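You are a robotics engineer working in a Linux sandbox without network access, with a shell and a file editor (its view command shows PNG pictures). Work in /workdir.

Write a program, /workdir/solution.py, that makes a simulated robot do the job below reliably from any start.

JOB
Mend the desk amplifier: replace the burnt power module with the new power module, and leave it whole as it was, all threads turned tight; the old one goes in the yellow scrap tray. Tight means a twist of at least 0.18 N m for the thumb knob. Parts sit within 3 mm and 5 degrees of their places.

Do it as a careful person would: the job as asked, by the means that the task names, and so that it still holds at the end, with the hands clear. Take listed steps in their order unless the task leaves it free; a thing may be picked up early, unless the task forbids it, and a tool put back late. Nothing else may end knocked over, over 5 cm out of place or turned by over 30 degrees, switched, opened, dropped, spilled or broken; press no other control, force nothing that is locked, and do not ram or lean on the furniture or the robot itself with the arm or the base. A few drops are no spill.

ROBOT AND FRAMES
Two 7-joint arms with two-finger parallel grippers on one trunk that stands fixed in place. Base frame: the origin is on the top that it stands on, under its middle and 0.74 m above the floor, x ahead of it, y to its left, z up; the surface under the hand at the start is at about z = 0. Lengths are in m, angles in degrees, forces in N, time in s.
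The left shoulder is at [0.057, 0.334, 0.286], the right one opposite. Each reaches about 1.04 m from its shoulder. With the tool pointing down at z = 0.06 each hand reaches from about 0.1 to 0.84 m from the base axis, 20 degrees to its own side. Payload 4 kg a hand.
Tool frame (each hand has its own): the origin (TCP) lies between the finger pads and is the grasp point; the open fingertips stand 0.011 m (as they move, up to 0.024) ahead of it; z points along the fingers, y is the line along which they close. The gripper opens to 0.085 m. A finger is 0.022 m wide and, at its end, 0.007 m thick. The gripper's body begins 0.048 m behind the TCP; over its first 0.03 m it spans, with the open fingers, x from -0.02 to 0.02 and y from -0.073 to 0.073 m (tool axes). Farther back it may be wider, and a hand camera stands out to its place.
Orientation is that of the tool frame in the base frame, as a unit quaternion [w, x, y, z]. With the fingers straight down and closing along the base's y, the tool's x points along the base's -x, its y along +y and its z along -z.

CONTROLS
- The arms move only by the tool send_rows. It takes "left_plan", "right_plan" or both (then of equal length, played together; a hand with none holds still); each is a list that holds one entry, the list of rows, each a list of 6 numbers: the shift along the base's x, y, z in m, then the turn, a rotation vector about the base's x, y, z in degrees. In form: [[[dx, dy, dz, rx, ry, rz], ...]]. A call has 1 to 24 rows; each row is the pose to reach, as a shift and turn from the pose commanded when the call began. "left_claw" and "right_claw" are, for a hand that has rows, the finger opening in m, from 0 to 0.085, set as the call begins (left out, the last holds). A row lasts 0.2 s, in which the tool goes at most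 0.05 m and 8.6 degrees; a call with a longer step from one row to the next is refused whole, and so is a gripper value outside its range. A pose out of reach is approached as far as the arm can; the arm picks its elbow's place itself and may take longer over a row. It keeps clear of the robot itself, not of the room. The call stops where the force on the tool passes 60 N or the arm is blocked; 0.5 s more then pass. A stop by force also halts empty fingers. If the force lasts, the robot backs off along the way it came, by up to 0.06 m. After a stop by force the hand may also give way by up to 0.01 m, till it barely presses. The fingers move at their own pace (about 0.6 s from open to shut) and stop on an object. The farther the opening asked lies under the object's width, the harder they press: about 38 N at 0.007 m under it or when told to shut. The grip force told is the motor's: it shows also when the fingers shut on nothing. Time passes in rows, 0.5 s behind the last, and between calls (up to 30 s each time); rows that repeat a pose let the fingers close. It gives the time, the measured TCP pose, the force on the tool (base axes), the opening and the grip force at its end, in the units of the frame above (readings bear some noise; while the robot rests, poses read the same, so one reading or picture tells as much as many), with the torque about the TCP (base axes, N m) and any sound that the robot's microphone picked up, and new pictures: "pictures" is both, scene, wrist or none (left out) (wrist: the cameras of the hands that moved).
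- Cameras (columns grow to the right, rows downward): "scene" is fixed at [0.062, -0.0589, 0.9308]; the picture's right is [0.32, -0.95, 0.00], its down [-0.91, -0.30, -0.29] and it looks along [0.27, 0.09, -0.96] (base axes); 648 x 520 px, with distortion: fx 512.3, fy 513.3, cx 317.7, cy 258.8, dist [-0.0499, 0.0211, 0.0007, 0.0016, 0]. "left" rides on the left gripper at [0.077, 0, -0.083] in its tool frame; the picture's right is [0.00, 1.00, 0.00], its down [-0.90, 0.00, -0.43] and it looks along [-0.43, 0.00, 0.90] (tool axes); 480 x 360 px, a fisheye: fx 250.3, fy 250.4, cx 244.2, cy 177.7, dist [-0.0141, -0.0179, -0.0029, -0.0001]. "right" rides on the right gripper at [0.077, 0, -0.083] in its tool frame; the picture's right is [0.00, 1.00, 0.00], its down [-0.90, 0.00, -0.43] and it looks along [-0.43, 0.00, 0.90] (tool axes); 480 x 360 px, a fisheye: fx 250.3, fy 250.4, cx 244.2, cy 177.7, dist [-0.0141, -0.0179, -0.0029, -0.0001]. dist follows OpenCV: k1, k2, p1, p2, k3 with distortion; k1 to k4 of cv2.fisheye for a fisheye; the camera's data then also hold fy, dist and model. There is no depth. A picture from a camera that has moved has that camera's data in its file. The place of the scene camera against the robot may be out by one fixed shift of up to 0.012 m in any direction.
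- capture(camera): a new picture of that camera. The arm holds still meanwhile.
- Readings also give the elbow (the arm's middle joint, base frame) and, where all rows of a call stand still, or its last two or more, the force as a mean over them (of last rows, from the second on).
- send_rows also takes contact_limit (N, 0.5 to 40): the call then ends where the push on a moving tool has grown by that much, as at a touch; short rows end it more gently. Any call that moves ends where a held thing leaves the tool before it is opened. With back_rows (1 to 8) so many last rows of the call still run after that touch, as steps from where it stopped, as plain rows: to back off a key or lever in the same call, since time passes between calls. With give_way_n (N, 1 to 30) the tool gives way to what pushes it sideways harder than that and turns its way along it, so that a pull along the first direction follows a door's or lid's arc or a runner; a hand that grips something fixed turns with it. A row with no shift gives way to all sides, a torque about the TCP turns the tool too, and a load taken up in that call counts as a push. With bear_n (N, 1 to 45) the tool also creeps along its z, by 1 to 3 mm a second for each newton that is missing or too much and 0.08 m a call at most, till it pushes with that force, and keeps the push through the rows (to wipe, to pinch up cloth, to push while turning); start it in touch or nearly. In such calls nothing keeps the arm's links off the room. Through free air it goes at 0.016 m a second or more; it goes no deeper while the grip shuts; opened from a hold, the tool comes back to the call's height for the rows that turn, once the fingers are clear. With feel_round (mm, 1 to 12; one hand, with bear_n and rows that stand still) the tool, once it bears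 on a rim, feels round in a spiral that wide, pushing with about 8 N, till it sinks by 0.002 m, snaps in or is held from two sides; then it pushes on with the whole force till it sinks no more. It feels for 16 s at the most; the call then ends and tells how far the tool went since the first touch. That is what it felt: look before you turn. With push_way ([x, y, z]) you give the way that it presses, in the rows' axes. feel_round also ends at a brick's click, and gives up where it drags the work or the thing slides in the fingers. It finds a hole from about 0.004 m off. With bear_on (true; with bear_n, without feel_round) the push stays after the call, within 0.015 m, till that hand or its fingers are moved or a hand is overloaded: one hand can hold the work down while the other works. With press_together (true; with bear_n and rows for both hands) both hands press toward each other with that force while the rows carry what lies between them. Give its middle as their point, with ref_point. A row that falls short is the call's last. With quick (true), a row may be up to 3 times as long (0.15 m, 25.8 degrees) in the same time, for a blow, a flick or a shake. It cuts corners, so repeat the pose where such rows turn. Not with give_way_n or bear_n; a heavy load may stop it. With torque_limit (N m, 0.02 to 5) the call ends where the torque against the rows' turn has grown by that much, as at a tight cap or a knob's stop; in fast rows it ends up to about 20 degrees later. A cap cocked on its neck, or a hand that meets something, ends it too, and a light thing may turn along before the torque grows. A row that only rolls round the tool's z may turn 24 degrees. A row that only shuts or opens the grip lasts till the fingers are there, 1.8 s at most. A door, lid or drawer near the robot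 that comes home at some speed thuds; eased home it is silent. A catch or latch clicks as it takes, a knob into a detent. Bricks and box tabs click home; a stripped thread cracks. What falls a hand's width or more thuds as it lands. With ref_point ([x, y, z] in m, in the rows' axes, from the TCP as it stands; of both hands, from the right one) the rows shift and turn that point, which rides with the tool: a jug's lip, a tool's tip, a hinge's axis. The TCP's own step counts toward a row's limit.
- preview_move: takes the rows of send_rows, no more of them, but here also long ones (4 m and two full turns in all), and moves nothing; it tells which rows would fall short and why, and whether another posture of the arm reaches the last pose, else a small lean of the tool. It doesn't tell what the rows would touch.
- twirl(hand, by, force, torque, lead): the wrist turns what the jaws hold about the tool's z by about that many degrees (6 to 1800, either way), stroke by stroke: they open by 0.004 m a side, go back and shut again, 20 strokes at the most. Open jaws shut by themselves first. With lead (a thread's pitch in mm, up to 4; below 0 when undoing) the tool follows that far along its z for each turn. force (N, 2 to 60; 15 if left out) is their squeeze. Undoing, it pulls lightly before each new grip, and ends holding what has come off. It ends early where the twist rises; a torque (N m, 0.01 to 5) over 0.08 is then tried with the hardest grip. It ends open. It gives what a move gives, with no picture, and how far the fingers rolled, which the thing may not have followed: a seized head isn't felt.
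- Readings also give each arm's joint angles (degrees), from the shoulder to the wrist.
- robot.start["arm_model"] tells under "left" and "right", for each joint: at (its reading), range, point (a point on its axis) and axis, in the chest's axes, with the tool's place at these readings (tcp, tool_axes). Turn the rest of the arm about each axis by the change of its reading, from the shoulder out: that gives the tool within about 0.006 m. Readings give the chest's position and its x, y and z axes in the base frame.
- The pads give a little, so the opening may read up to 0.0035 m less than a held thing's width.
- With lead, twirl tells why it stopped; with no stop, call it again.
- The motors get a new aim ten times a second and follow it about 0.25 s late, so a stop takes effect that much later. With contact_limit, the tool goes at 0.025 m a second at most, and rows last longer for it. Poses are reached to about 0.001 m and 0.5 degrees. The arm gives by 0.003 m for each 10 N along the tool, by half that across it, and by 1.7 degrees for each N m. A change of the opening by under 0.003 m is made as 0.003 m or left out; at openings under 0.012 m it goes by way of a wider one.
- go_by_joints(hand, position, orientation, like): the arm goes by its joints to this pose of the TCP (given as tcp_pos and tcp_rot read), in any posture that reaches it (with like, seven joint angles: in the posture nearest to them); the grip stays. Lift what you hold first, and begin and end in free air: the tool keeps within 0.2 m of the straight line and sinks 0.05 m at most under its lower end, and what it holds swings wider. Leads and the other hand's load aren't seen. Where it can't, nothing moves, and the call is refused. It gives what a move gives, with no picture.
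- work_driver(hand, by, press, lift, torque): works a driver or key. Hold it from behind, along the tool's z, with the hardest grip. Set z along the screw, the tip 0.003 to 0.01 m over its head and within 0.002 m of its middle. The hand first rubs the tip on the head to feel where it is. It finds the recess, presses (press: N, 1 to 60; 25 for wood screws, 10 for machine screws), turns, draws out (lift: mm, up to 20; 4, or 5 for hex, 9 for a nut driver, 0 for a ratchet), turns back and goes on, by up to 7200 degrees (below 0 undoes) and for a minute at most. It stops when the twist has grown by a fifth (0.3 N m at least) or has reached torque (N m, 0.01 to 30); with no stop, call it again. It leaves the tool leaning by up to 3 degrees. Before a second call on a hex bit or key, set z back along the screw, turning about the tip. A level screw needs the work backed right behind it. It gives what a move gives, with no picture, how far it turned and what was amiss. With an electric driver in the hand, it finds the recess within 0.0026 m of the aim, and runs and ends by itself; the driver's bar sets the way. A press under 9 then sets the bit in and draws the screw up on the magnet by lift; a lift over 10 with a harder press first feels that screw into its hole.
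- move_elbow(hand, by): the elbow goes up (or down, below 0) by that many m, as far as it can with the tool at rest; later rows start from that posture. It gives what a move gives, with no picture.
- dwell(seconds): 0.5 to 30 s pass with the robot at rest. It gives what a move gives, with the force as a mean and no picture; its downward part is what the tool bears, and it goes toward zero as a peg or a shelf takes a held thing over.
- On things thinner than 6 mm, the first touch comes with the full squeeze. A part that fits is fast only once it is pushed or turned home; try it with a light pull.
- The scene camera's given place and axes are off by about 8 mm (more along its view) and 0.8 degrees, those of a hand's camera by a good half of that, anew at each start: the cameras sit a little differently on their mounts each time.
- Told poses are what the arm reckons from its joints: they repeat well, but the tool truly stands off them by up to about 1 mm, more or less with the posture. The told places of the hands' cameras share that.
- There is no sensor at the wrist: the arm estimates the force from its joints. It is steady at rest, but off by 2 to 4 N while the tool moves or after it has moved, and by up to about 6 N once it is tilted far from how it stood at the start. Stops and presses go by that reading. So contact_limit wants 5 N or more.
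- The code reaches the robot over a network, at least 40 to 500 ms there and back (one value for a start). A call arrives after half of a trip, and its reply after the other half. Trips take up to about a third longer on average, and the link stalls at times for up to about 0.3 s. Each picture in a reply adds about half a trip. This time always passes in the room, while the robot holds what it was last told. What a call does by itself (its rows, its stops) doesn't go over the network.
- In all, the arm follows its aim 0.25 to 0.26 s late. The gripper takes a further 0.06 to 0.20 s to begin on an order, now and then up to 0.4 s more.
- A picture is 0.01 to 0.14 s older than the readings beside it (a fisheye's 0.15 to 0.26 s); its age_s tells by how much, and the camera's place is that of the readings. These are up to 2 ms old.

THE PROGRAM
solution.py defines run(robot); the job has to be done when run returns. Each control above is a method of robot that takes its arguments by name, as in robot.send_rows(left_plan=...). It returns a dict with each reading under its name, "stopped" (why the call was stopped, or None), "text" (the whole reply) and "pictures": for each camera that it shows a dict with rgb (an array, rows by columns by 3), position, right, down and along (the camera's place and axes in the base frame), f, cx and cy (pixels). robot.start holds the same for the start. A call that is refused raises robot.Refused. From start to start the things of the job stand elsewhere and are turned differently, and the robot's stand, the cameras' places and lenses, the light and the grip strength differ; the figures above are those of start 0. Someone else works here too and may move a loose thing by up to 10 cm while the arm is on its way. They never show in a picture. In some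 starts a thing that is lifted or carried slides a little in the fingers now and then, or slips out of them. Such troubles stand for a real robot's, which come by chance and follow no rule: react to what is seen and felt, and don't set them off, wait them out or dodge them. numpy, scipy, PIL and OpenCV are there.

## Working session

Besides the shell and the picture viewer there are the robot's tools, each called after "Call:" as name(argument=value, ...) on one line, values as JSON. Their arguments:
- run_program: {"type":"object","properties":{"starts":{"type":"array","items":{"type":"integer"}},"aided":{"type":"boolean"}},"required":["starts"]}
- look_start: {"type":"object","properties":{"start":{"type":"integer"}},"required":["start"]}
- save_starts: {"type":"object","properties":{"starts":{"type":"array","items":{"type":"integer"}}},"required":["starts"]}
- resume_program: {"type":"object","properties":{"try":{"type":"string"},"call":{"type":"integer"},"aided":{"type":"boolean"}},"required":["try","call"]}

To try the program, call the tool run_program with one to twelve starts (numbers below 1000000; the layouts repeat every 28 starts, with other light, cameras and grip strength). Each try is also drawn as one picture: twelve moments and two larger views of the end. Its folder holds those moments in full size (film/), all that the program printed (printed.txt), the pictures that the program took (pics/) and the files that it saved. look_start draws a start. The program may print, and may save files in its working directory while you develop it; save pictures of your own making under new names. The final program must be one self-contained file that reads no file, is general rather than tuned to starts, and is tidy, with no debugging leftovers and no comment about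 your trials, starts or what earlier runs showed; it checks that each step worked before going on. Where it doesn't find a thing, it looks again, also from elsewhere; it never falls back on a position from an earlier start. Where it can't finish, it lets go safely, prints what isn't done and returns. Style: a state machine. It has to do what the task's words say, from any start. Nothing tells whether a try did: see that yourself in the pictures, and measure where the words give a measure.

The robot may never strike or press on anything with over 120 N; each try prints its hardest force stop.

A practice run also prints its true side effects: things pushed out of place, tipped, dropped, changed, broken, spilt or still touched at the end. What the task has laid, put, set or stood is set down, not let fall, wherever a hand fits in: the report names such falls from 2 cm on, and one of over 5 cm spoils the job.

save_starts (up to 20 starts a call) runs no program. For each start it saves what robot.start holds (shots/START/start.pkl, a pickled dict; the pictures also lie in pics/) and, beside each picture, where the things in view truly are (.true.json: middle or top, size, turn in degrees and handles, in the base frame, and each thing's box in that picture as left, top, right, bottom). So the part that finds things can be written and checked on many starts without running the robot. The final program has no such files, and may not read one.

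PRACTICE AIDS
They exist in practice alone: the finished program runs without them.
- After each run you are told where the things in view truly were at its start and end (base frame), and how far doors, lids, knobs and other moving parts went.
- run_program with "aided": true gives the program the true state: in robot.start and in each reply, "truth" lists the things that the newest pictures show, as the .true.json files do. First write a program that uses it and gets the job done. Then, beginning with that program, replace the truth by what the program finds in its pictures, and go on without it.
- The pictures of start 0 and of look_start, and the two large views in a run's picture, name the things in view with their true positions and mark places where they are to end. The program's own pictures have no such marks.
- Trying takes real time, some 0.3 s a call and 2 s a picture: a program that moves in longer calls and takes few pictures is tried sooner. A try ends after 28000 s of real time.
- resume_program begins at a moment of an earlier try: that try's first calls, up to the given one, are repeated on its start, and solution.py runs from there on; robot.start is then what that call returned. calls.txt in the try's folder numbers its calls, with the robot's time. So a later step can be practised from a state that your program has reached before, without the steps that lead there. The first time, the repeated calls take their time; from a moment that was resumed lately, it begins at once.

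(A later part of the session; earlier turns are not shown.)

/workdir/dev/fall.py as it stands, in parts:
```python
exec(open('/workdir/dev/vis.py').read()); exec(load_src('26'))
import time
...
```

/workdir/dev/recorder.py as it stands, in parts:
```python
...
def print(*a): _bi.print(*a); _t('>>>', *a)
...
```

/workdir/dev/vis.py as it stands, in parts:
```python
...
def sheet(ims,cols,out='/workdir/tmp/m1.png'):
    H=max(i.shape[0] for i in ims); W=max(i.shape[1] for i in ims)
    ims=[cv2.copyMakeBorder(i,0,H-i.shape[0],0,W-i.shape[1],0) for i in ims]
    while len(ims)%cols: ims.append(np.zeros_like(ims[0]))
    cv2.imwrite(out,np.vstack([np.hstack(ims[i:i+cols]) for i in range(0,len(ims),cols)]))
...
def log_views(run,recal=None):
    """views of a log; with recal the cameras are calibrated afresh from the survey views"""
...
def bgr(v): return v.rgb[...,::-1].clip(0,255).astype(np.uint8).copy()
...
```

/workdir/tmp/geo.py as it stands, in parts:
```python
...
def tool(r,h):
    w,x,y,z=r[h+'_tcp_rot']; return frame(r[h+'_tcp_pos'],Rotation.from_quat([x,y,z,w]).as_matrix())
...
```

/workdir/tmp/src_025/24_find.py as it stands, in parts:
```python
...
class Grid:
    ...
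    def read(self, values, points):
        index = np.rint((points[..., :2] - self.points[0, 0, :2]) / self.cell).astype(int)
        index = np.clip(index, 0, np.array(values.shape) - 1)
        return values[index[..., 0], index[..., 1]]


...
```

```bash
cd /workdir; sed -n '/===== OLD_OUT/,$p' runs/037_start27/trace.txt | cut -c1-220 | head -120
```

```text
[78 374s] ===== OLD_OUT
[78 374s]   pick burnt module right (0.2131 -0.0505 0.0070) y-122.8 t0.0  grip (0.0000 -0.0040 0.0460) y180.0 t0.0 lean 0 w26 gap 0.043
[86 388s]   track r z0.141 amplifier s1.00 (0.2336 -0.0169 0.0000) y-121.7 t0.0 
[88 390s]   track r z0.083 amplifier s0.82 (0.2333 -0.0168 0.0000) y-121.6 t0.0 
   [92 397s send_rows] pop stopped in row 10 (right hand): the held thing left the tool; the commanded pose is now the measured one
>>> While trying to put the burnt module into the scrap tray: the burnt module slipped out of the fingers.
[93 399s]   search burnt module
[104 429s]   fallen burnt module 4 agree 0.52 [ 0.214 -0.051  0.028] tilt 12 bottom 0.0073 None
[112 469s]   fallen burnt module 4 agree 0.47 [ 0.215 -0.051  0.029] tilt 13 bottom 0.0083 None
[112 469s]   pick burnt module left (0.2114 -0.0484 0.0124) y-121.9 t13.4  grip (0.0000 -0.0040 0.0463) y-0.0 t0.0 lean 13 w26 gap 0.009
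[120 495s]   load burnt module s0.62 slid [0.  0.1 1.1] [-0.1 -1.8  0.1] 
[121 498s]   set_down burnt module (0.1520 -0.1320 0.0000) y-120.0 t0.0 tilt 0 lean 2
[124 506s]   contact 8 z 0.0478 load z -0.0001 [0.8, 1.0, 0.0]
[127 510s]   track l z0.143 burnt module s0.95 (0.1527 -0.1325 0.0000) y-120.8 t0.0 
>>> While trying to put the burnt module into the scrap tray: the burnt module was shifted to where it can be gripped.
[127 510s]   search burnt module
[135 529s]   fallen burnt module 4 agree 0.47 [ 0.153 -0.132  0.018] tilt 0 bottom 0.0000 None
[135 529s]   fallen burnt module 4 agree 0.47 [ 0.153 -0.132  0.018] tilt 0 bottom 0.0000 None
[143 574s]   fallen burnt module 4 agree 0.45 [ 0.153 -0.132  0.018] tilt 0 bottom 0.0000 None
[143 574s] ===== OLD_OUT
[143 574s]   pick burnt module left (0.1526 -0.1322 0.0000) y-120.6 t0.0  grip (0.0000 -0.0040 0.0460) y-0.0 t0.0 lean 0 w26 gap 0.036
[146 587s]   track l z0.141 burnt module s0.94 (0.1525 -0.1322 0.0000) y-120.6 t0.0 
[148 590s]   track l z0.075 burnt module s0.02 (0.2316 -0.1951 0.0000) y169.5 t0.0 
>>> While trying to put the burnt module into the scrap tray: the burnt module stands elsewhere now.
[149 592s] ===== OLD_OUT
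[149 592s]   pick burnt module left (0.2316 -0.1951 0.0000) y169.5 t0.0  grip (0.0000 -0.0040 0.0458) y90.0 t0.0 lean 0 w30 gap 0.008
[152 602s]   track l z0.141 burnt module s0.91 (0.2300 -0.2026 0.0000) y169.5 t0.0 
[154 603s]   track l z0.141 burnt module s0.93 (0.2300 -0.2028 0.0000) y169.4 t0.0 
[156 604s]   track l z0.076 burnt module s0.86 (0.2297 -0.2028 0.0000) y169.5 t0.0 
[162 614s]   load burnt module s0.89 slid [-0.  -0.   0.2] [-0.  -0.7 -0. ] 
[163 623s]   set_down burnt module (0.1160 -0.1440 0.0000) y-0.0 t0.0 tilt 0 lean 1
[166 632s]   contact 8 z 0.0462 load z 0.0001 [0.3, -1.3, -0.5]
[169 636s]   track l z0.141 burnt module s0.93 (0.1159 -0.1443 0.0000) y-0.4 t0.0 
>>> While trying to put the burnt module into the scrap tray: the burnt module was shifted to where it can be gripped.
[169 636s] ===== OLD_OUT
[169 636s]   pick burnt module left (0.1159 -0.1443 0.0000) y-0.4 t0.0  grip (0.0000 -0.0040 0.0460) y-0.0 t0.0 lean 0 w26 gap 0.036
[172 643s]   track l z0.141 burnt module s0.99 (0.1161 -0.1443 0.0000) y-0.6 t0.0 
[174 644s]   track l z0.076 burnt module s0.94 (0.1162 -0.1439 0.0000) y-0.5 t0.0 
[180 654s]   load burnt module s0.90 slid [ 0.1 -0.   0.2] [0.  0.7 0. ] 
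[183 658s]   load burnt module s0.85 slid [ 0.1 -0.   0. ] [-0.   0.7  0. ] 
[183 658s]   track l z0.141 scrap tray s0.96 (0.2505 0.1936 0.0000) y89.5 t0.0 
[185 660s]   load burnt module s0.89 slid [ 0.1 -0.   0. ] [-0.   0.8  0. ] 
[185 660s]   track l z0.141 scrap tray s0.96 (0.2508 0.1935 0.0000) y89.6 t0.0 
[187 661s]   load burnt module s0.87 slid [0.1 0.  0. ] [-0.   0.9  0. ] 
[187 661s]   track l z0.110 scrap tray s0.96 (0.2503 0.1938 0.0000) y89.6 t0.0 
[187 661s]   set_down burnt module (0.2503 0.1938 0.0040) y89.6 t0.0 tilt 0 lean 1
[190 668s]   contact 8 z 0.0496 load z 0.0038 [1.2, -1.0, -0.3]
[193 672s]   track l z0.141 scrap tray s0.82 (0.2510 0.1938 0.0000) y89.5 t0.0 
[193 672s]   confirm burnt module s0.99 off 0.5 
[193 672s] ===== NEW_IN
[193 672s]   pick new module left (0.2320 -0.2047 0.0000) y170.7 t0.0  grip (0.0000 -0.0040 0.0460) y180.0 t0.0 lean 0 w26 gap 0.030
>>> While trying to plug the new module in: the new module is no longer where it was.
[196 677s]   search new module
[204 696s]   fallen new module not found 4 [[0.095, -0.183, 0.01], [0.107, -0.228, 0.01], [0.269, -0.075, 0.034]] None
[212 738s]   fallen new module not found 4 [[0.089, -0.186, 0.01], [0.107, -0.228, 0.01], [0.311, -0.015, 0.034]] None
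[220 779s]   fallen new module not found 4 [[0.08, -0.192, 0.01], [0.116, -0.195, 0.01], [0.059, -0.219, 0.01]] None
[229 826s]   fallen new module not found 4 [[0.101, -0.225, 0.01], [0.272, -0.066, 0.022], [0.095, -0.183, 0.01]] None
[237 872s]   fallen new module not found 4 [[0.311, -0.009, 0.022], [0.095, -0.186, 0.01], [0.272, -0.069, 0.022]] None
[247 920s]   fallen new module not found 4 [[0.089, -0.192, 0.01], [0.11, -0.165, 0.058], [0.122, -0.201, 0.01]] None
[255 962s]   fallen new module not found 4 [[0.092, -0.195, 0.01], [0.113, -0.168, 0.034], [0.404, 0.141, 0.046]] None
[263 1004s]   fallen new module not found 4 [[0.092, -0.192, 0.01], [0.101, -0.159, 0.034], [0.125, -0.201, 0.01]] None
[271 1048s]   fallen new module not found 4 [[0.404, 0.138, 0.046], [0.311, -0.015, 0.022]] None
[279 1084s]   fallen new module not found 4 [] None
>>> While trying to plug the new module in: the new module is nowhere to be seen.
[279 1084s]   search new module
[290 1113s]   fallen new module not found 4 [[0.095, -0.183, 0.01], [0.107, -0.228, 0.01], [0.269, -0.075, 0.034]] None
[298 1154s]   fallen new module not found 4 [[0.089, -0.186, 0.01], [0.308, -0.015, 0.034], [0.107, -0.228, 0.01]] None
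[306 1195s]   fallen new module not found 4 [[0.08, -0.192, 0.01], [0.122, -0.201, 0.01], [0.059, -0.219, 0.01]] None
[315 1240s]   fallen new module not found 4 [[0.101, -0.225, 0.01], [0.272, -0.069, 0.022], [0.095, -0.183, 0.01]] None
[323 1279s]   fallen new module not found 4 [[0.272, -0.069, 0.022], [0.311, -0.009, 0.022], [0.095, -0.186, 0.01]] None
[333 1323s]   fallen new module not found 4 [[0.089, -0.189, 0.01], [0.11, -0.162, 0.058], [0.122, -0.201, 0.01]] None
[341 1363s]   fallen new module not found 4 [[0.092, -0.195, 0.01], [0.11, -0.165, 0.034], [0.404, 0.141, 0.046]] None
[349 1404s]   fallen new module not found 4 [[0.092, -0.192, 0.01], [0.101, -0.159, 0.034], [0.125, -0.201, 0.01]] None
[357 1447s]   fallen new module not found 4 [[0.404, 0.138, 0.046], [0.311, -0.009, 0.034]] None
[365 1484s]   fallen new module not found 4 [] None
>>> While trying to plug the new module in: the new module is nowhere to be seen.
>>> Not done: plug the new module in; put the lid back on; set the thumb knob on its stud; turn the thumb knob tight.
[365 1484s] ===== CLEAR
calls 369 clock 1492.9 real 1703
```

```bash
cd /workdir; cut -c1-220 runs/037_start44/trace.txt | head -150; sed -n 90,140p dev/recorder.py; cat dev/vis.py
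```

```text
[0 0s] ===== SURVEY
[17 44s]   lens left s0.99 [ 76.    0.2 -83.2] 
[35 91s]   lens right s0.98 [ 82.9  -5.7 -89. ] 
[35 91s] ===== KNOB_OFF
[42 106s]   track l z0.122 lid s1.00 (0.1719 -0.0256 0.0420) y-45.5 t0.0 
   [47 309s twirl]  it has come off its thread and is still held
[47 309s]   twirl left (2270.0, True) z 0.1045 [ 107.    32.    47.9  118.   -33.1   44.5 -165.9]
[50 312s]   load thumb knob s0.81 slid [0.  0.  0.5] [-0.  -0.4 -0. ] 
[52 319s]   set_down thumb knob (0.2600 0.0600 0.0000) y-150.0 t0.0 tilt 0 lean 0
[55 327s]   contact 8 z 0.0240 load z -0.0009 [-1.7, 0.9, 3.0]
[58 331s]   track l z0.120 thumb knob s1.00 (0.2601 0.0588 0.0000) y-150.0 t0.0 
[58 331s] ===== LID_OFF
[58 331s]   pick lid right (0.1719 -0.0256 0.0420) y-45.5 t0.0  grip (0.0000 0.0000 0.0325) y90.0 t0.0 lean 0 w52 gap 0.048
[65 342s]   track r z0.153 lid s0.98 (0.1721 -0.0259 0.0420) y-45.3 t0.0 
[67 344s]   track r z0.104 lid s0.99 (0.1720 -0.0256 0.0420) y-45.3 t0.0 
[73 354s]   load lid s0.80 slid [ 0.1  0.1 -0.9] [-0.2 -0.  -0.1] 
[75 363s]   set_down lid (0.0680 0.1560 0.0000) y180.0 t0.0 tilt 0 lean 0
[78 372s]   contact 8 z 0.0323 load z 0.0006 [0.9, -1.1, 0.2]
[81 376s]   track r z0.152 lid s1.00 (0.0681 0.1562 0.0000) y179.9 t0.0 
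[83 379s]   track r z0.160 amplifier s0.97 (0.1719 -0.0265 0.0000) y-45.3 t0.0 
[83 379s] ===== OLD_OUT
[83 379s]   pick burnt module right (0.2001 -0.0549 0.0070) y-45.3 t0.0  grip (0.0000 -0.0040 0.0460) y180.0 t0.0 lean 0 w26 gap 0.043
[87 386s]   track r z0.141 amplifier s1.00 (0.1718 -0.0264 0.0000) y-45.4 t0.0 
[89 388s]   track r z0.083 amplifier s0.68 (0.1715 -0.0260 0.0000) y-45.3 t0.0 
   [93 395s send_rows] pop 
[95 397s]   load burnt module s0.75 slid [ 0.1 -0.1 -0.6] [ 0.1 -0.1 -0. ] 
[98 401s]   load burnt module s0.78 slid [ 0.  -0.1  5. ] [ 0.1  0.2 -0.1] 
[98 401s]   track r z0.141 scrap tray s0.93 (0.2512 0.1948 0.0000) y-89.4 t0.0 
[100 402s]   load burnt module s0.81 slid [ 0.1 -0.1  5. ] [ 0.1 -0.1 -0.1] 
[100 402s]   track r z0.146 scrap tray s0.92 (0.2513 0.1948 0.0000) y-89.5 t0.0 
[102 404s]   load burnt module s0.79 slid [ 0.1 -0.1  5. ] [ 0.1 -0.2 -0.1] 
[102 404s]   track r z0.115 scrap tray s0.91 (0.2516 0.1945 0.0000) y-89.6 t0.0 
[102 404s]   set_down burnt module (0.2516 0.1945 0.0040) y0.4 t0.0 tilt 0 lean 0
[105 410s]   contact 8 z 0.0605 load z 0.0093 [1.0, -1.9, 1.6]
[108 414s]   track r z0.146 scrap tray s0.96 (0.2509 0.1951 0.0000) y-89.4 t0.0 
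[108 414s]   confirm burnt module s0.79 off 0.8 
[108 414s] ===== NEW_IN
[108 414s]   pick new module left (0.2558 -0.2378 0.0000) y133.8 t0.0  grip (0.0000 -0.0040 0.0460) y-0.0 t0.0 lean 0 w26 gap 0.036
[114 425s]   track l z0.141 new module s0.96 (0.2546 -0.2377 0.0000) y133.6 t0.0 
[116 426s]   track l z0.076 new module s0.94 (0.2550 -0.2378 0.0000) y133.5 t0.0 
[122 436s]   load new module s0.87 slid [ 0.1  0.  -0.4] [-0.   0.9  0. ] 
[125 446s]   load new module s0.84 slid [ 0.   0.1 -0.3] [-0.1  0.8  0. ] 
[125 446s]   track l z0.140 amplifier s1.00 (0.1718 -0.0257 0.0000) y-45.5 t0.0 
[127 448s]   load new module s0.86 slid [ 0.1  0.1 -0.4] [-0.1  0.6  0. ] 
[127 448s]   track l z0.102 amplifier s0.95 (0.1719 -0.0261 0.0000) y-45.4 t0.0 
[130 454s]   contact 8 z 0.0543 load z 0.0088 [-0.3, 0.9, 1.7]
   [131 458s send_rows] snap stopped in row 18 (left hand): the force on the tool changed by as much as was asked; the commanded pose now l
[131 458s]   contact 18 z 0.0528 load z 0.0073 [1.0, -1.7, -0.7]
[134 462s]   track l z0.136 amplifier s1.00 (0.1717 -0.0257 0.0000) y-45.5 t0.0 
[134 462s]   confirm new module s0.98 off 0.2 
[134 462s] ===== LID_ON
[134 462s]   pick lid right (0.0681 0.1562 0.0000) y179.9 t0.0  grip (0.0000 0.0000 0.0325) y-90.0 t0.0 lean 0 w52 gap 0.029
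[141 481s]   track r z0.153 lid s1.00 (0.0680 0.1565 0.0000) y179.9 t0.0 
>>> While trying to put the lid back on: the lid is no longer where it was.
[144 486s]   search lid
[151 505s]   fallen lid 3 agree 0.33 [0.005 0.183 0.068] tilt 21 bottom 0.0263 None
[158 540s]   fallen lid not found 4 [[0.005, 0.183, 0.068]] None
[166 566s]   fallen lid 4 agree 0.64 [0.024 0.198 0.013] tilt 0 bottom 0.0000 None
[174 606s]   fallen lid not found 4 [[0.024, 0.198, 0.013]] None
[183 633s]   fallen lid 4 agree 0.41 [0.035 0.192 0.048] tilt 31 bottom 0.0000 None
[192 674s]   fallen lid not found 4 [[0.035, 0.192, 0.048]] None
[203 708s]   fallen lid 4 agree 0.51 [0.025 0.193 0.013] tilt 0 bottom 0.0000 None
[203 708s]   fallen lid 4 agree 0.51 [0.025 0.193 0.013] tilt 0 bottom 0.0000 None
[211 747s]   fallen lid not found 4 [[0.025, 0.193, 0.013]] None
[218 770s]   fallen lid not found 4 [[0.025, 0.193, 0.013]] None
   REFUSED go_by_joints it found no way there; nothing moved
[231 805s]   fallen lid not found 4 [[-0.067, -0.138, 0.034], [0.029, 0.183, 0.01], [0.014, 0.063, 0.082]] None
[239 841s]   fallen lid not found 4 [[0.026, 0.183, 0.01], [-0.046, -0.027, 0.082], [0.434, 0.003, 0.07]] None
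[249 886s]   fallen lid not found 4 [[-0.007, 0.195, 0.022], [0.113, 0.189, 0.082], [0.434, 0.0, 0.058]] None
[259 930s]   fallen lid not found 4 [[-0.067, -0.129, 0.07], [0.443, -0.129, 0.046], [0.065, 0.186, 0.01]] None
[267 966s]   fallen lid not found 4 [[0.434, -0.123, 0.022], [-0.067, -0.135, 0.022], [0.05, -0.108, 0.082]] None
[275 1002s]   fallen lid not found 4 [[-0.034, -0.216, 0.082], [0.434, -0.135, 0.046], [-0.067, -0.099, 0.01]] None
>>> While trying to put the lid back on: the lid is nowhere to be seen.
[275 1002s]   search lid
[285 1045s]   fallen lid 3 agree 0.34 [0.005 0.184 0.067] tilt 21 bottom 0.0243 None
[292 1079s]   fallen lid not found 4 [[0.005, 0.184, 0.067]] None
[300 1105s]   fallen lid 4 agree 0.64 [0.024 0.198 0.013] tilt 0 bottom 0.0000 None
[307 1142s]   fallen lid 4 agree 0.34 [-0.043  0.197  0.013] tilt 0 bottom 0.0000 None
[307 1142s] ===== LID_ON
>>> While trying to put the lid back on: no hand can get at the lid.
[307 1142s] ===== LID_ON
>>> While trying to put the lid back on: no hand can get at the lid.
[307 1142s] ===== LID_ON
>>> While trying to put the lid back on: no hand can get at the lid.
[307 1142s] ===== LID_ON
>>> While trying to put the lid back on: no hand can get at the lid.
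[307 1142s] ===== LID_ON
>>> While trying to put the lid back on: no hand can get at the lid.
[307 1142s] ===== LID_ON
>>> While trying to put the lid back on: no hand can get at the lid.
>>> Not done: put the lid back on; set the thumb knob on its stud; turn the thumb knob tight.
[307 1142s] ===== CLEAR
calls 310 clock 1165.0 real 1293
_wrap(Bench, 'track', lambda *a: _LAST.clear(), lambda r, b, h, t, *a: _p('  track', h.name[0], 'z%.3f' % h.pose[2, 3], b.face_of(t).name, 's%.2f' % _LAST.get('first', -1), _d(b.face_of(t).pose), _err(b.face_of(t), b.face_of(t).pose)))
_wrap(Bench, 'confirm', None, lambda r, b, h, t, tol: b.face_of(t) is not t and _p('  confirm', t.name, 's%.2f' % _LAST['last'][1], 'off %.1f' % (1e3 * apart(_LAST['last'][0], t.pose)), _err(t, t.pose)))
_wrap(Bench, 'calibrate', None, lambda r, b, h, v: _p('  lens', h.name, 's%.2f' % _LAST['lens'], (h.lens[:3, 3] * 1e3).round(1), _err(b.lid, b.lid.pose)))
_wrap(Bench, 'pick', lambda b, t, h, g, s: _p('  pick', t.name, h.name, _d(t.pose), _err(t, t.pose), 'grip', _d(g.pose), 'lean %.0f w%.0f' % (lean_of(t.pose @ g.pose), g.width * 1e3), 'gap %.3f' % s.gap))
_wrap(Bench, 'set_down', lambda b, h, p, c=None: _p('  set_down', h.load.name, _d(p), 'tilt %.0f lean %.0f' % (tilt_of(p), lean_of(p @ inverse(h.load.offset)))))
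_wrap(Bench, 'search', lambda b, t: _p('  search', t.name))
_wrap(Hand, 'lower', None, lambda r, h, g, f, *a: r and _p('  contact', f, 'z %.4f' % h.pose[2, 3], 'load z %.4f' % h.load.pose[2, 3] if h.load else '', h.reading('force')))
_wrap(Hand, 'twirl', None, lambda r, h, *a, **k: _p('  twirl', h.name, r, 'z %.4f' % h.pose[2, 3], h.posture))
_ff = find_fallen
def find_fallen(thing, views, spots, others):
    for e in [e for e in REC.log if e['call'] == 'capture'][-len(views):]: e['tag'] = 'FALL:' + thing.name
    spots = list(spots); ps = _ff(thing, views, spots, others); t = REC.truth.get(_NAMES[thing.name])
    if not ps: _p('  fallen', thing.name, 'not found', len(views), np.round(spots, 3).tolist(), t and (t['centre'], t['tilt']))
    for p in ps: _p('  fallen', thing.name, len(views), 'agree %.2f' % Overlay(thing, views, thing.middle(p), others).agreement(p), thing.middle(p).round(3), 'tilt %.0f' % tilt_of(p), 'bottom %.4f' % thing.bottom(p), t and ('err', ((thing.middle(p) - t['centre']) * 1e3).round(1), 'tilt', t['tilt']))
    return ps
# dev helpers: load sources and logged views
import pickle,glob,os,sys
def load_src(*names):
    fs=sorted(glob.glob('/workdir/dev/src/*.py'))
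    return ''.join(open(f).read() for f in fs if not names or os.path.basename(f)[:2] in names)
exec(load_src('00','10','20','22','24'))
np.set_printoptions(precision=4,suppress=True,linewidth=200)
class Stub:
    def __init__(s,name): s.name=name; s.lens=None; s.load=None; s.calibrated=False
def tpose(v,name,z=0):
    t=v.truth[TN.get(name,name)]; return upright(t['centre'][0],t['centre'][1],z,t['yaw'])
def desc(p): return '(%.4f %.4f %.4f) yaw %.2f tilt %.2f'%(*p[:3,3],yaw_of(p),tilt_of(p))
def draw(v,thing,pose,S=3,reach=2.5,im=None):
    if im is None: im=cv2.resize(bgr(v),None,fx=S,fy=S,interpolation=cv2.INTER_CUBIC)
    m=match_edges(v,thing,thing.edges,pose,reach); r=m.misses(pose)
    c=lambda a:tuple(int(round(x)) for x in (a+0.5)*S-0.5)
    for p in v.pixels(placed(pose,thing.edges[:,:3])): cv2.circle(im,c(p),0,(255,0,255),-1)
    for p,q,e in zip(v.pixels(placed(pose,m.points)),m.spots,r):
        cv2.circle(im,c(p),1,(0,255,0) if abs(e)<0.9 else (0,0,255),-1)
        if abs(e)>=0.9: cv2.line(im,c(p),c(q),(0,255,255),1)
    return im
def crop(im,v,point,S=3,half=60):
    x,y=((v.pixels(np.array([point]))[0]+0.5)*S).astype(int); h=half*S
    im=cv2.copyMakeBorder(im,2*h,2*h,2*h,2*h,0); x=int(np.clip(x,-h,480*S+h)); y=int(np.clip(y,-h,360*S+h)); return im[y+h:y+3*h,x+h:x+3*h].copy()
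def ortho(v,pose,z,hx,hy,res=0.0002,grid=0.01,gain=1):
    xs=np.arange(-hx,hx,res); ys=np.arange(hy,-hy,-res); X,Y=np.meshgrid(xs,ys)
    P=placed(pose,np.stack([X,Y,0*X+z],-1).reshape(-1,3))
    im=(v.colours(v.pixels(P).reshape(*X.shape,2))[...,::-1]*gain).clip(0,255).astype(np.uint8).copy()
    for g in np.arange(-0.2,0.2001,grid):
        for h in np.arange(-0.2,0.2001,grid):
            cv2.circle(im,(int(round((g+hx)/res)),int(round((hy-h)/res))),2 if abs(g)<1e-6 or abs(h)<1e-6 else 1,(0,255,255),-1)
    return im
def sheet(ims,cols,out='/workdir/tmp/m1.png'):
    H=max(i.shape[0] for i in ims); W=max(i.shape[1] for i in ims)
    ims=[cv2.copyMakeBorder(i,0,H-i.shape[0],0,W-i.shape[1],0) for i in ims]
    while len(ims)%cols: ims.append(np.zeros_like(ims[0]))
    cv2.imwrite(out,np.vstack([np.hstack(ims[i:i+cols]) for i in range(0,len(ims),cols)]))
def all_things(): return {t.name:t for t in (make_case(),make_lid(),make_knob(),make_tray(),make_burnt_module(),make_module('new module',NOT_RED))}
def tool_of(r,h):
    w,x,y,z=r[h+'_tcp_rot']; return frame(r[h+'_tcp_pos'],Rotation.from_quat([x,y,z,w]).as_matrix())
def log_views(run,recal=None):
    """views of a log; with recal the cameras are calibrated afresh from the survey views"""
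    L=pickle.load(open(f'/workdir/runs/{run}/log.pkl','rb')); out=[]; cur=None; truth={}; told={}
    if recal is None: recal=int(run[:3])<=20
    for i,e in enumerate(L):
        r=e['rep']
        if 'left_tcp_pos' in r: cur=r
        truth={**truth,**{t['name']:t for t in r.get('truth') or []}}
        if e['call']=='capture' and e['kw']['camera'] in HANDS and e.get('job'):
            h=e['kw']['camera']; st=Stub(h); st.pose=tool_of(cur,h); st.opening=cur[h+'_gripper_width']
            p=dict(r['pictures'][h]); p['rgb']=cv2.imdecode(p['png'],1)
            told.setdefault(h,inverse(st.pose)@frame(p['position'],Rotation.from_matrix(np.column_stack([p[k] for k in ('right','down','along')])).as_matrix()))
            job=e['job']; st.lens,st.calibrated=job['hands'][h][:2]; T=all_things()
            st.gripped=job['hands'][h][3] if len(job['hands'][h])>3 else None
            for n,(off,car,lost) in job['things'].items():
                T[n].put(off,st if car in HANDS else T.get(car))
                if car==h: st.load=T[n]
            v=View(p,st); v.things=T; v.job=job; v.tag=e['tag']; v.truth=truth; v.op=st.opening; v.call=i; v.run=run; v.told=told[h]; out.append(v)
    if recal:
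        lid=make_lid()
        for h in HANDS:
            V=[v for v in out if v.hand.name==h]; S=[v for v in V if v.tag=='SURVEY']
            hi=[v for v in S if v.tool[2,3]>0.2][-4:]; lo=[v for v in S if v.tool[2,3]<0.2][-3:]; g=tpose(lo[0],'lid',0.042); m=told[h]
            for stations in ([(g,hi)],[(g,hi),(g,lo)],[(g,hi),(g,lo)]):
                for v in V: v.hand.lens=m
                m,s=fit_lens(lid,stations)
            for v in V: v.hand.lens=m; v.hand.calibrated=True; v.cal=s
    return out
def bgr(v): return v.rgb[...,::-1].clip(0,255).astype(np.uint8).copy()
TN={'amplifier': 'amplifier case', 'lid': 'amplifier lid', 'thumb knob': 'thumb knob', 'new module': 'new power module', 'burnt module': 'burnt power module', 'scrap tray': 'yellow scrap tray'}
def d6(m): return np.r_[m[:3,3]*1e3,Rotation.from_matrix(m[:3,:3]).as_rotvec(degrees=True)]
R20=['020_start%d'%k for k in (1,3,5,6,8,9,10,11,12,14,16,21)]
```

```bash
cd /workdir; cat > tmp/b.py <<'EOF'
exec(open('/workdir/dev/vis.py').read())
V=log_views('037_start44')
W=[v for v in V if 140<=v.call<=175]
print([(v.call,v.hand.name,v.tool[:3,3].round(2).tolist()) for v in W])
ims=[]
for v in W[:16]:
    im=bgr(v); cv2.putText(im,str(v.call),(5,20),0,0.7,(0,0,255),2); ims.append(im)
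sheet(ims,4)
EOF
python3 tmp/b.py
```

```text
[(141, 'right', [0.07, 0.16, 0.15]), (143, 'right', [0.07, 0.16, 0.06]), (146, 'right', [0.07, 0.16, 0.2]), (149, 'right', [0.07, 0.16, 0.2]), (151, 'right', [0.07, 0.16, 0.2]), (153, 'right', [0.0, 0.18, 0.21]), (156, 'right', [0.0, 0.18, 0.21]), (158, 'right', [0.0, 0.18, 0.21]), (160, 'right', [0.06, 0.15, 0.24]), (162, 'right', [0.06, 0.15, 0.24]), (164, 'right', [0.06, 0.15, 0.24]), (166, 'right', [0.06, 0.15, 0.24]), (169, 'right', [0.02, 0.2, 0.15]), (172, 'right', [0.02, 0.2, 0.15]), (174, 'right', [0.02, 0.2, 0.15])]
```

View /workdir/tmp/m1.png

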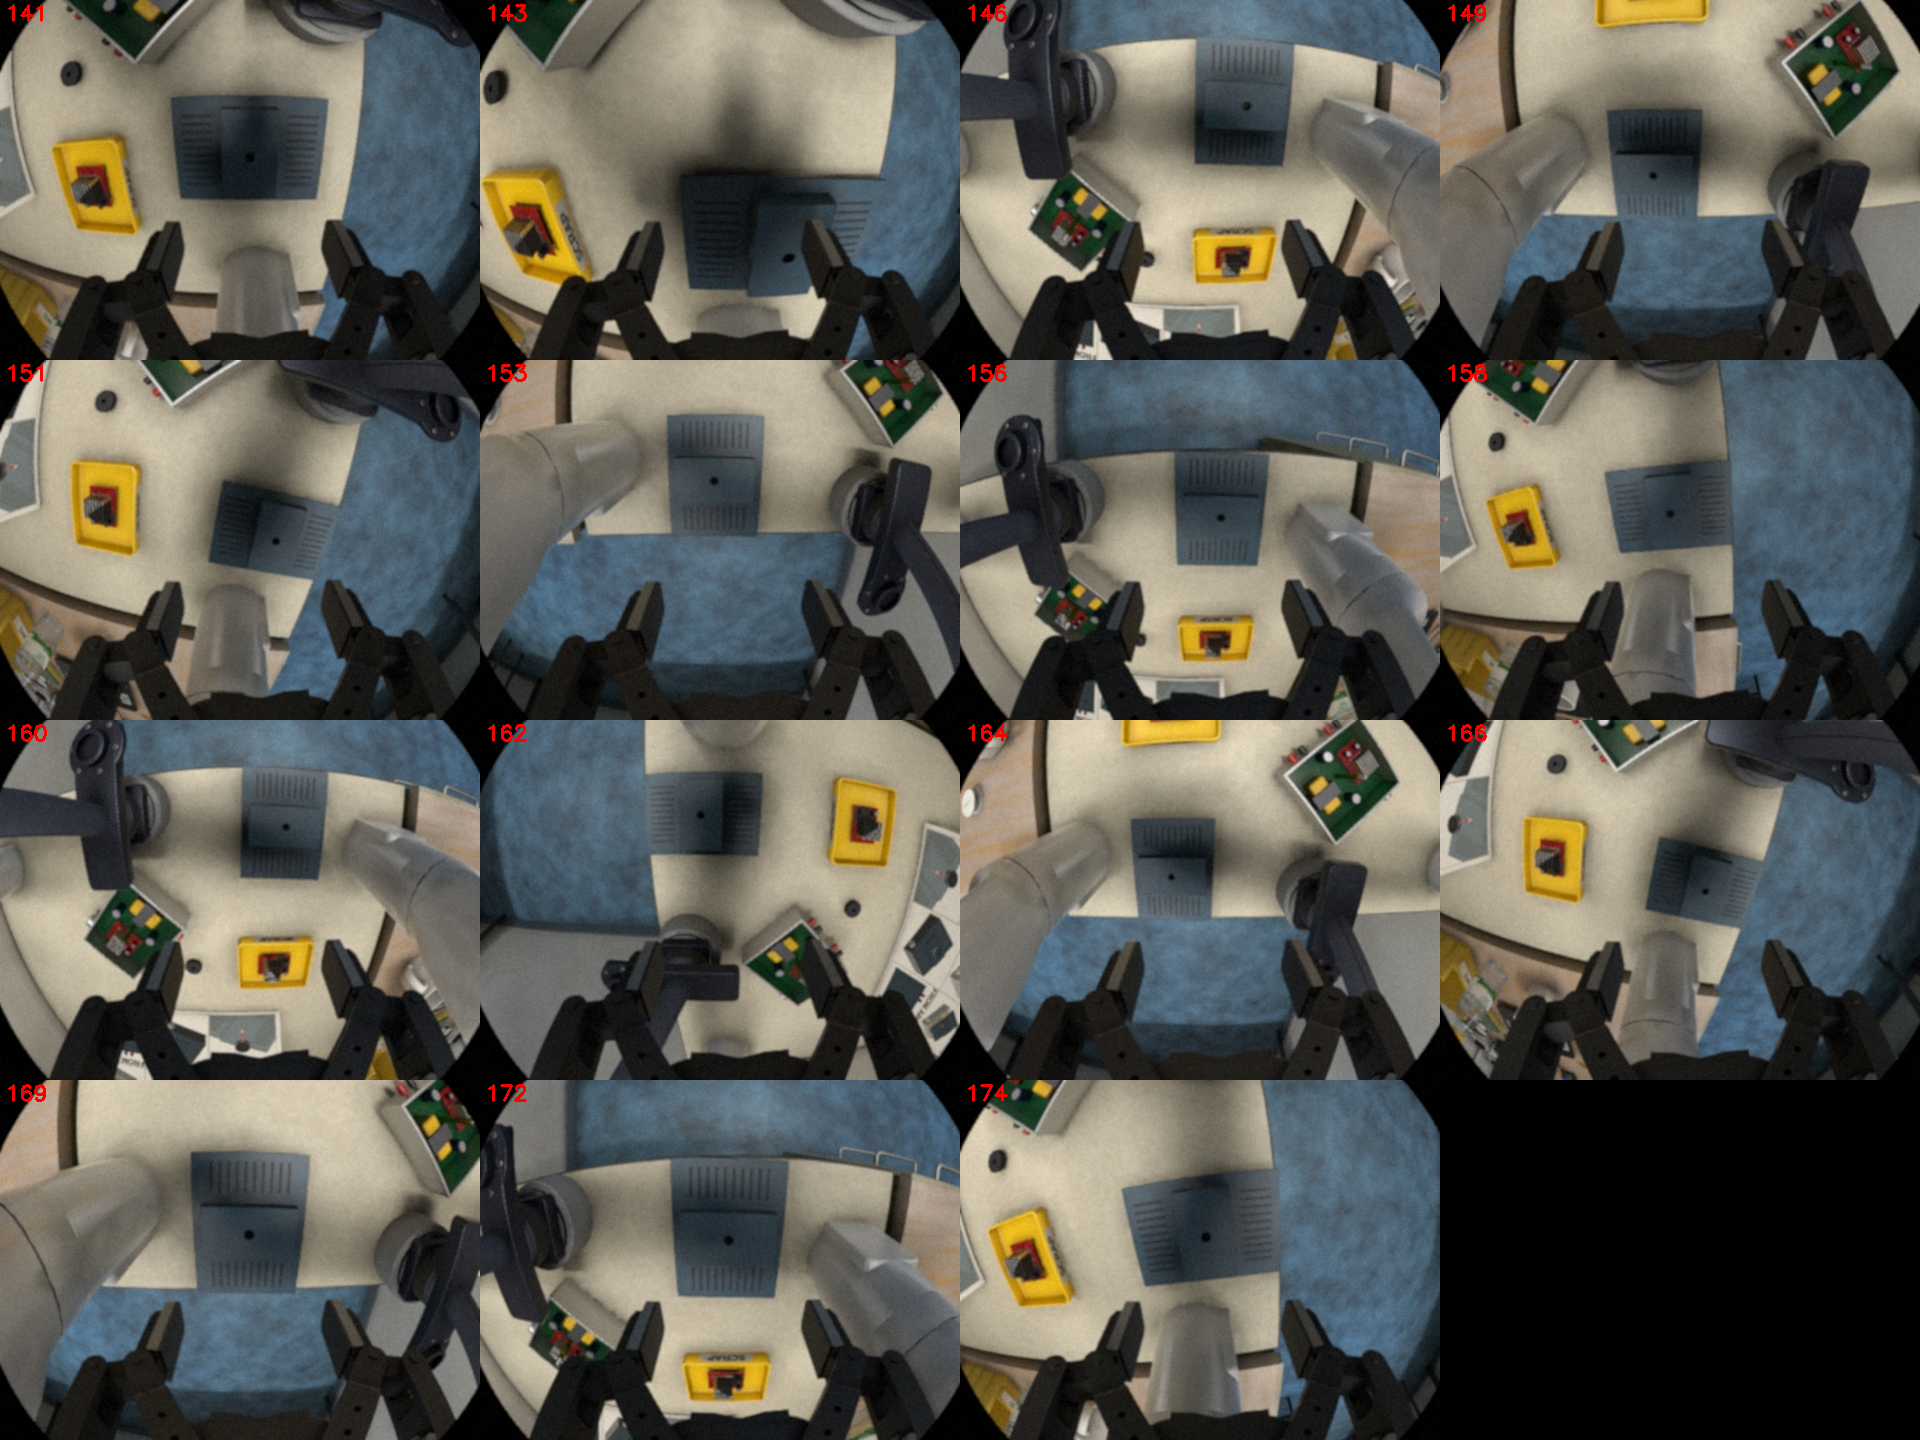

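View /workdir/runs/037_start44/film.png

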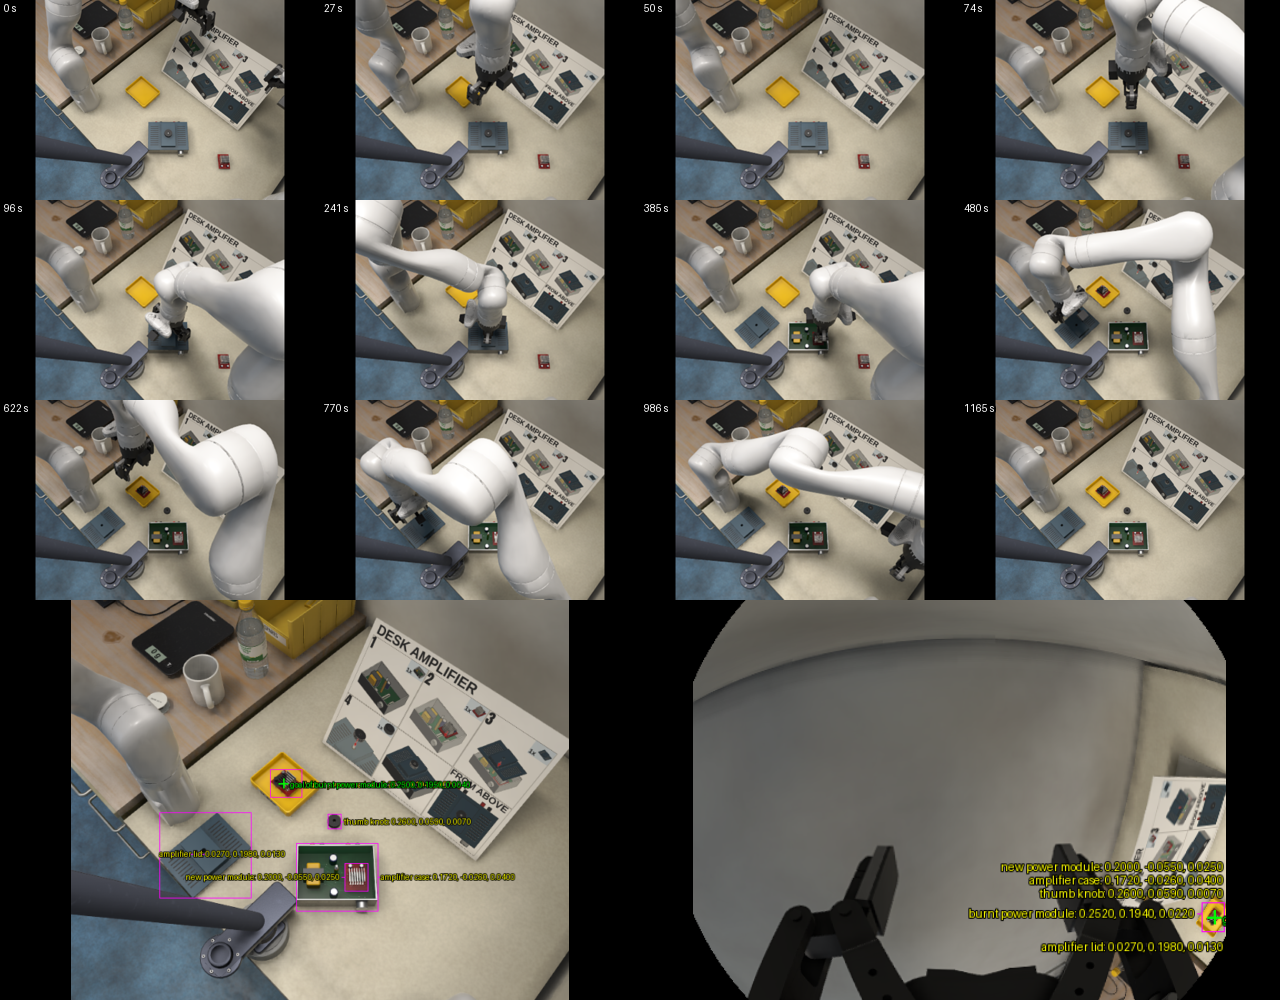

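```bash
cd /workdir; cat > tmp/b.py <<'EOF'
exec(open('/workdir/dev/vis.py').read())
V=log_views('037_start27')
W=[v for v in V if v.call in (146,148,152,156,162,169)]
ims=[]
for v in W:
    im=cv2.resize(bgr(v),None,fx=1.33,fy=1.33); cv2.putText(im,str(v.call),(5,20),0,0.7,(0,0,255),2); ims.append(im)
sheet(ims,3)
EOF
python3 tmp/b.py
```

```text
(no output)
```

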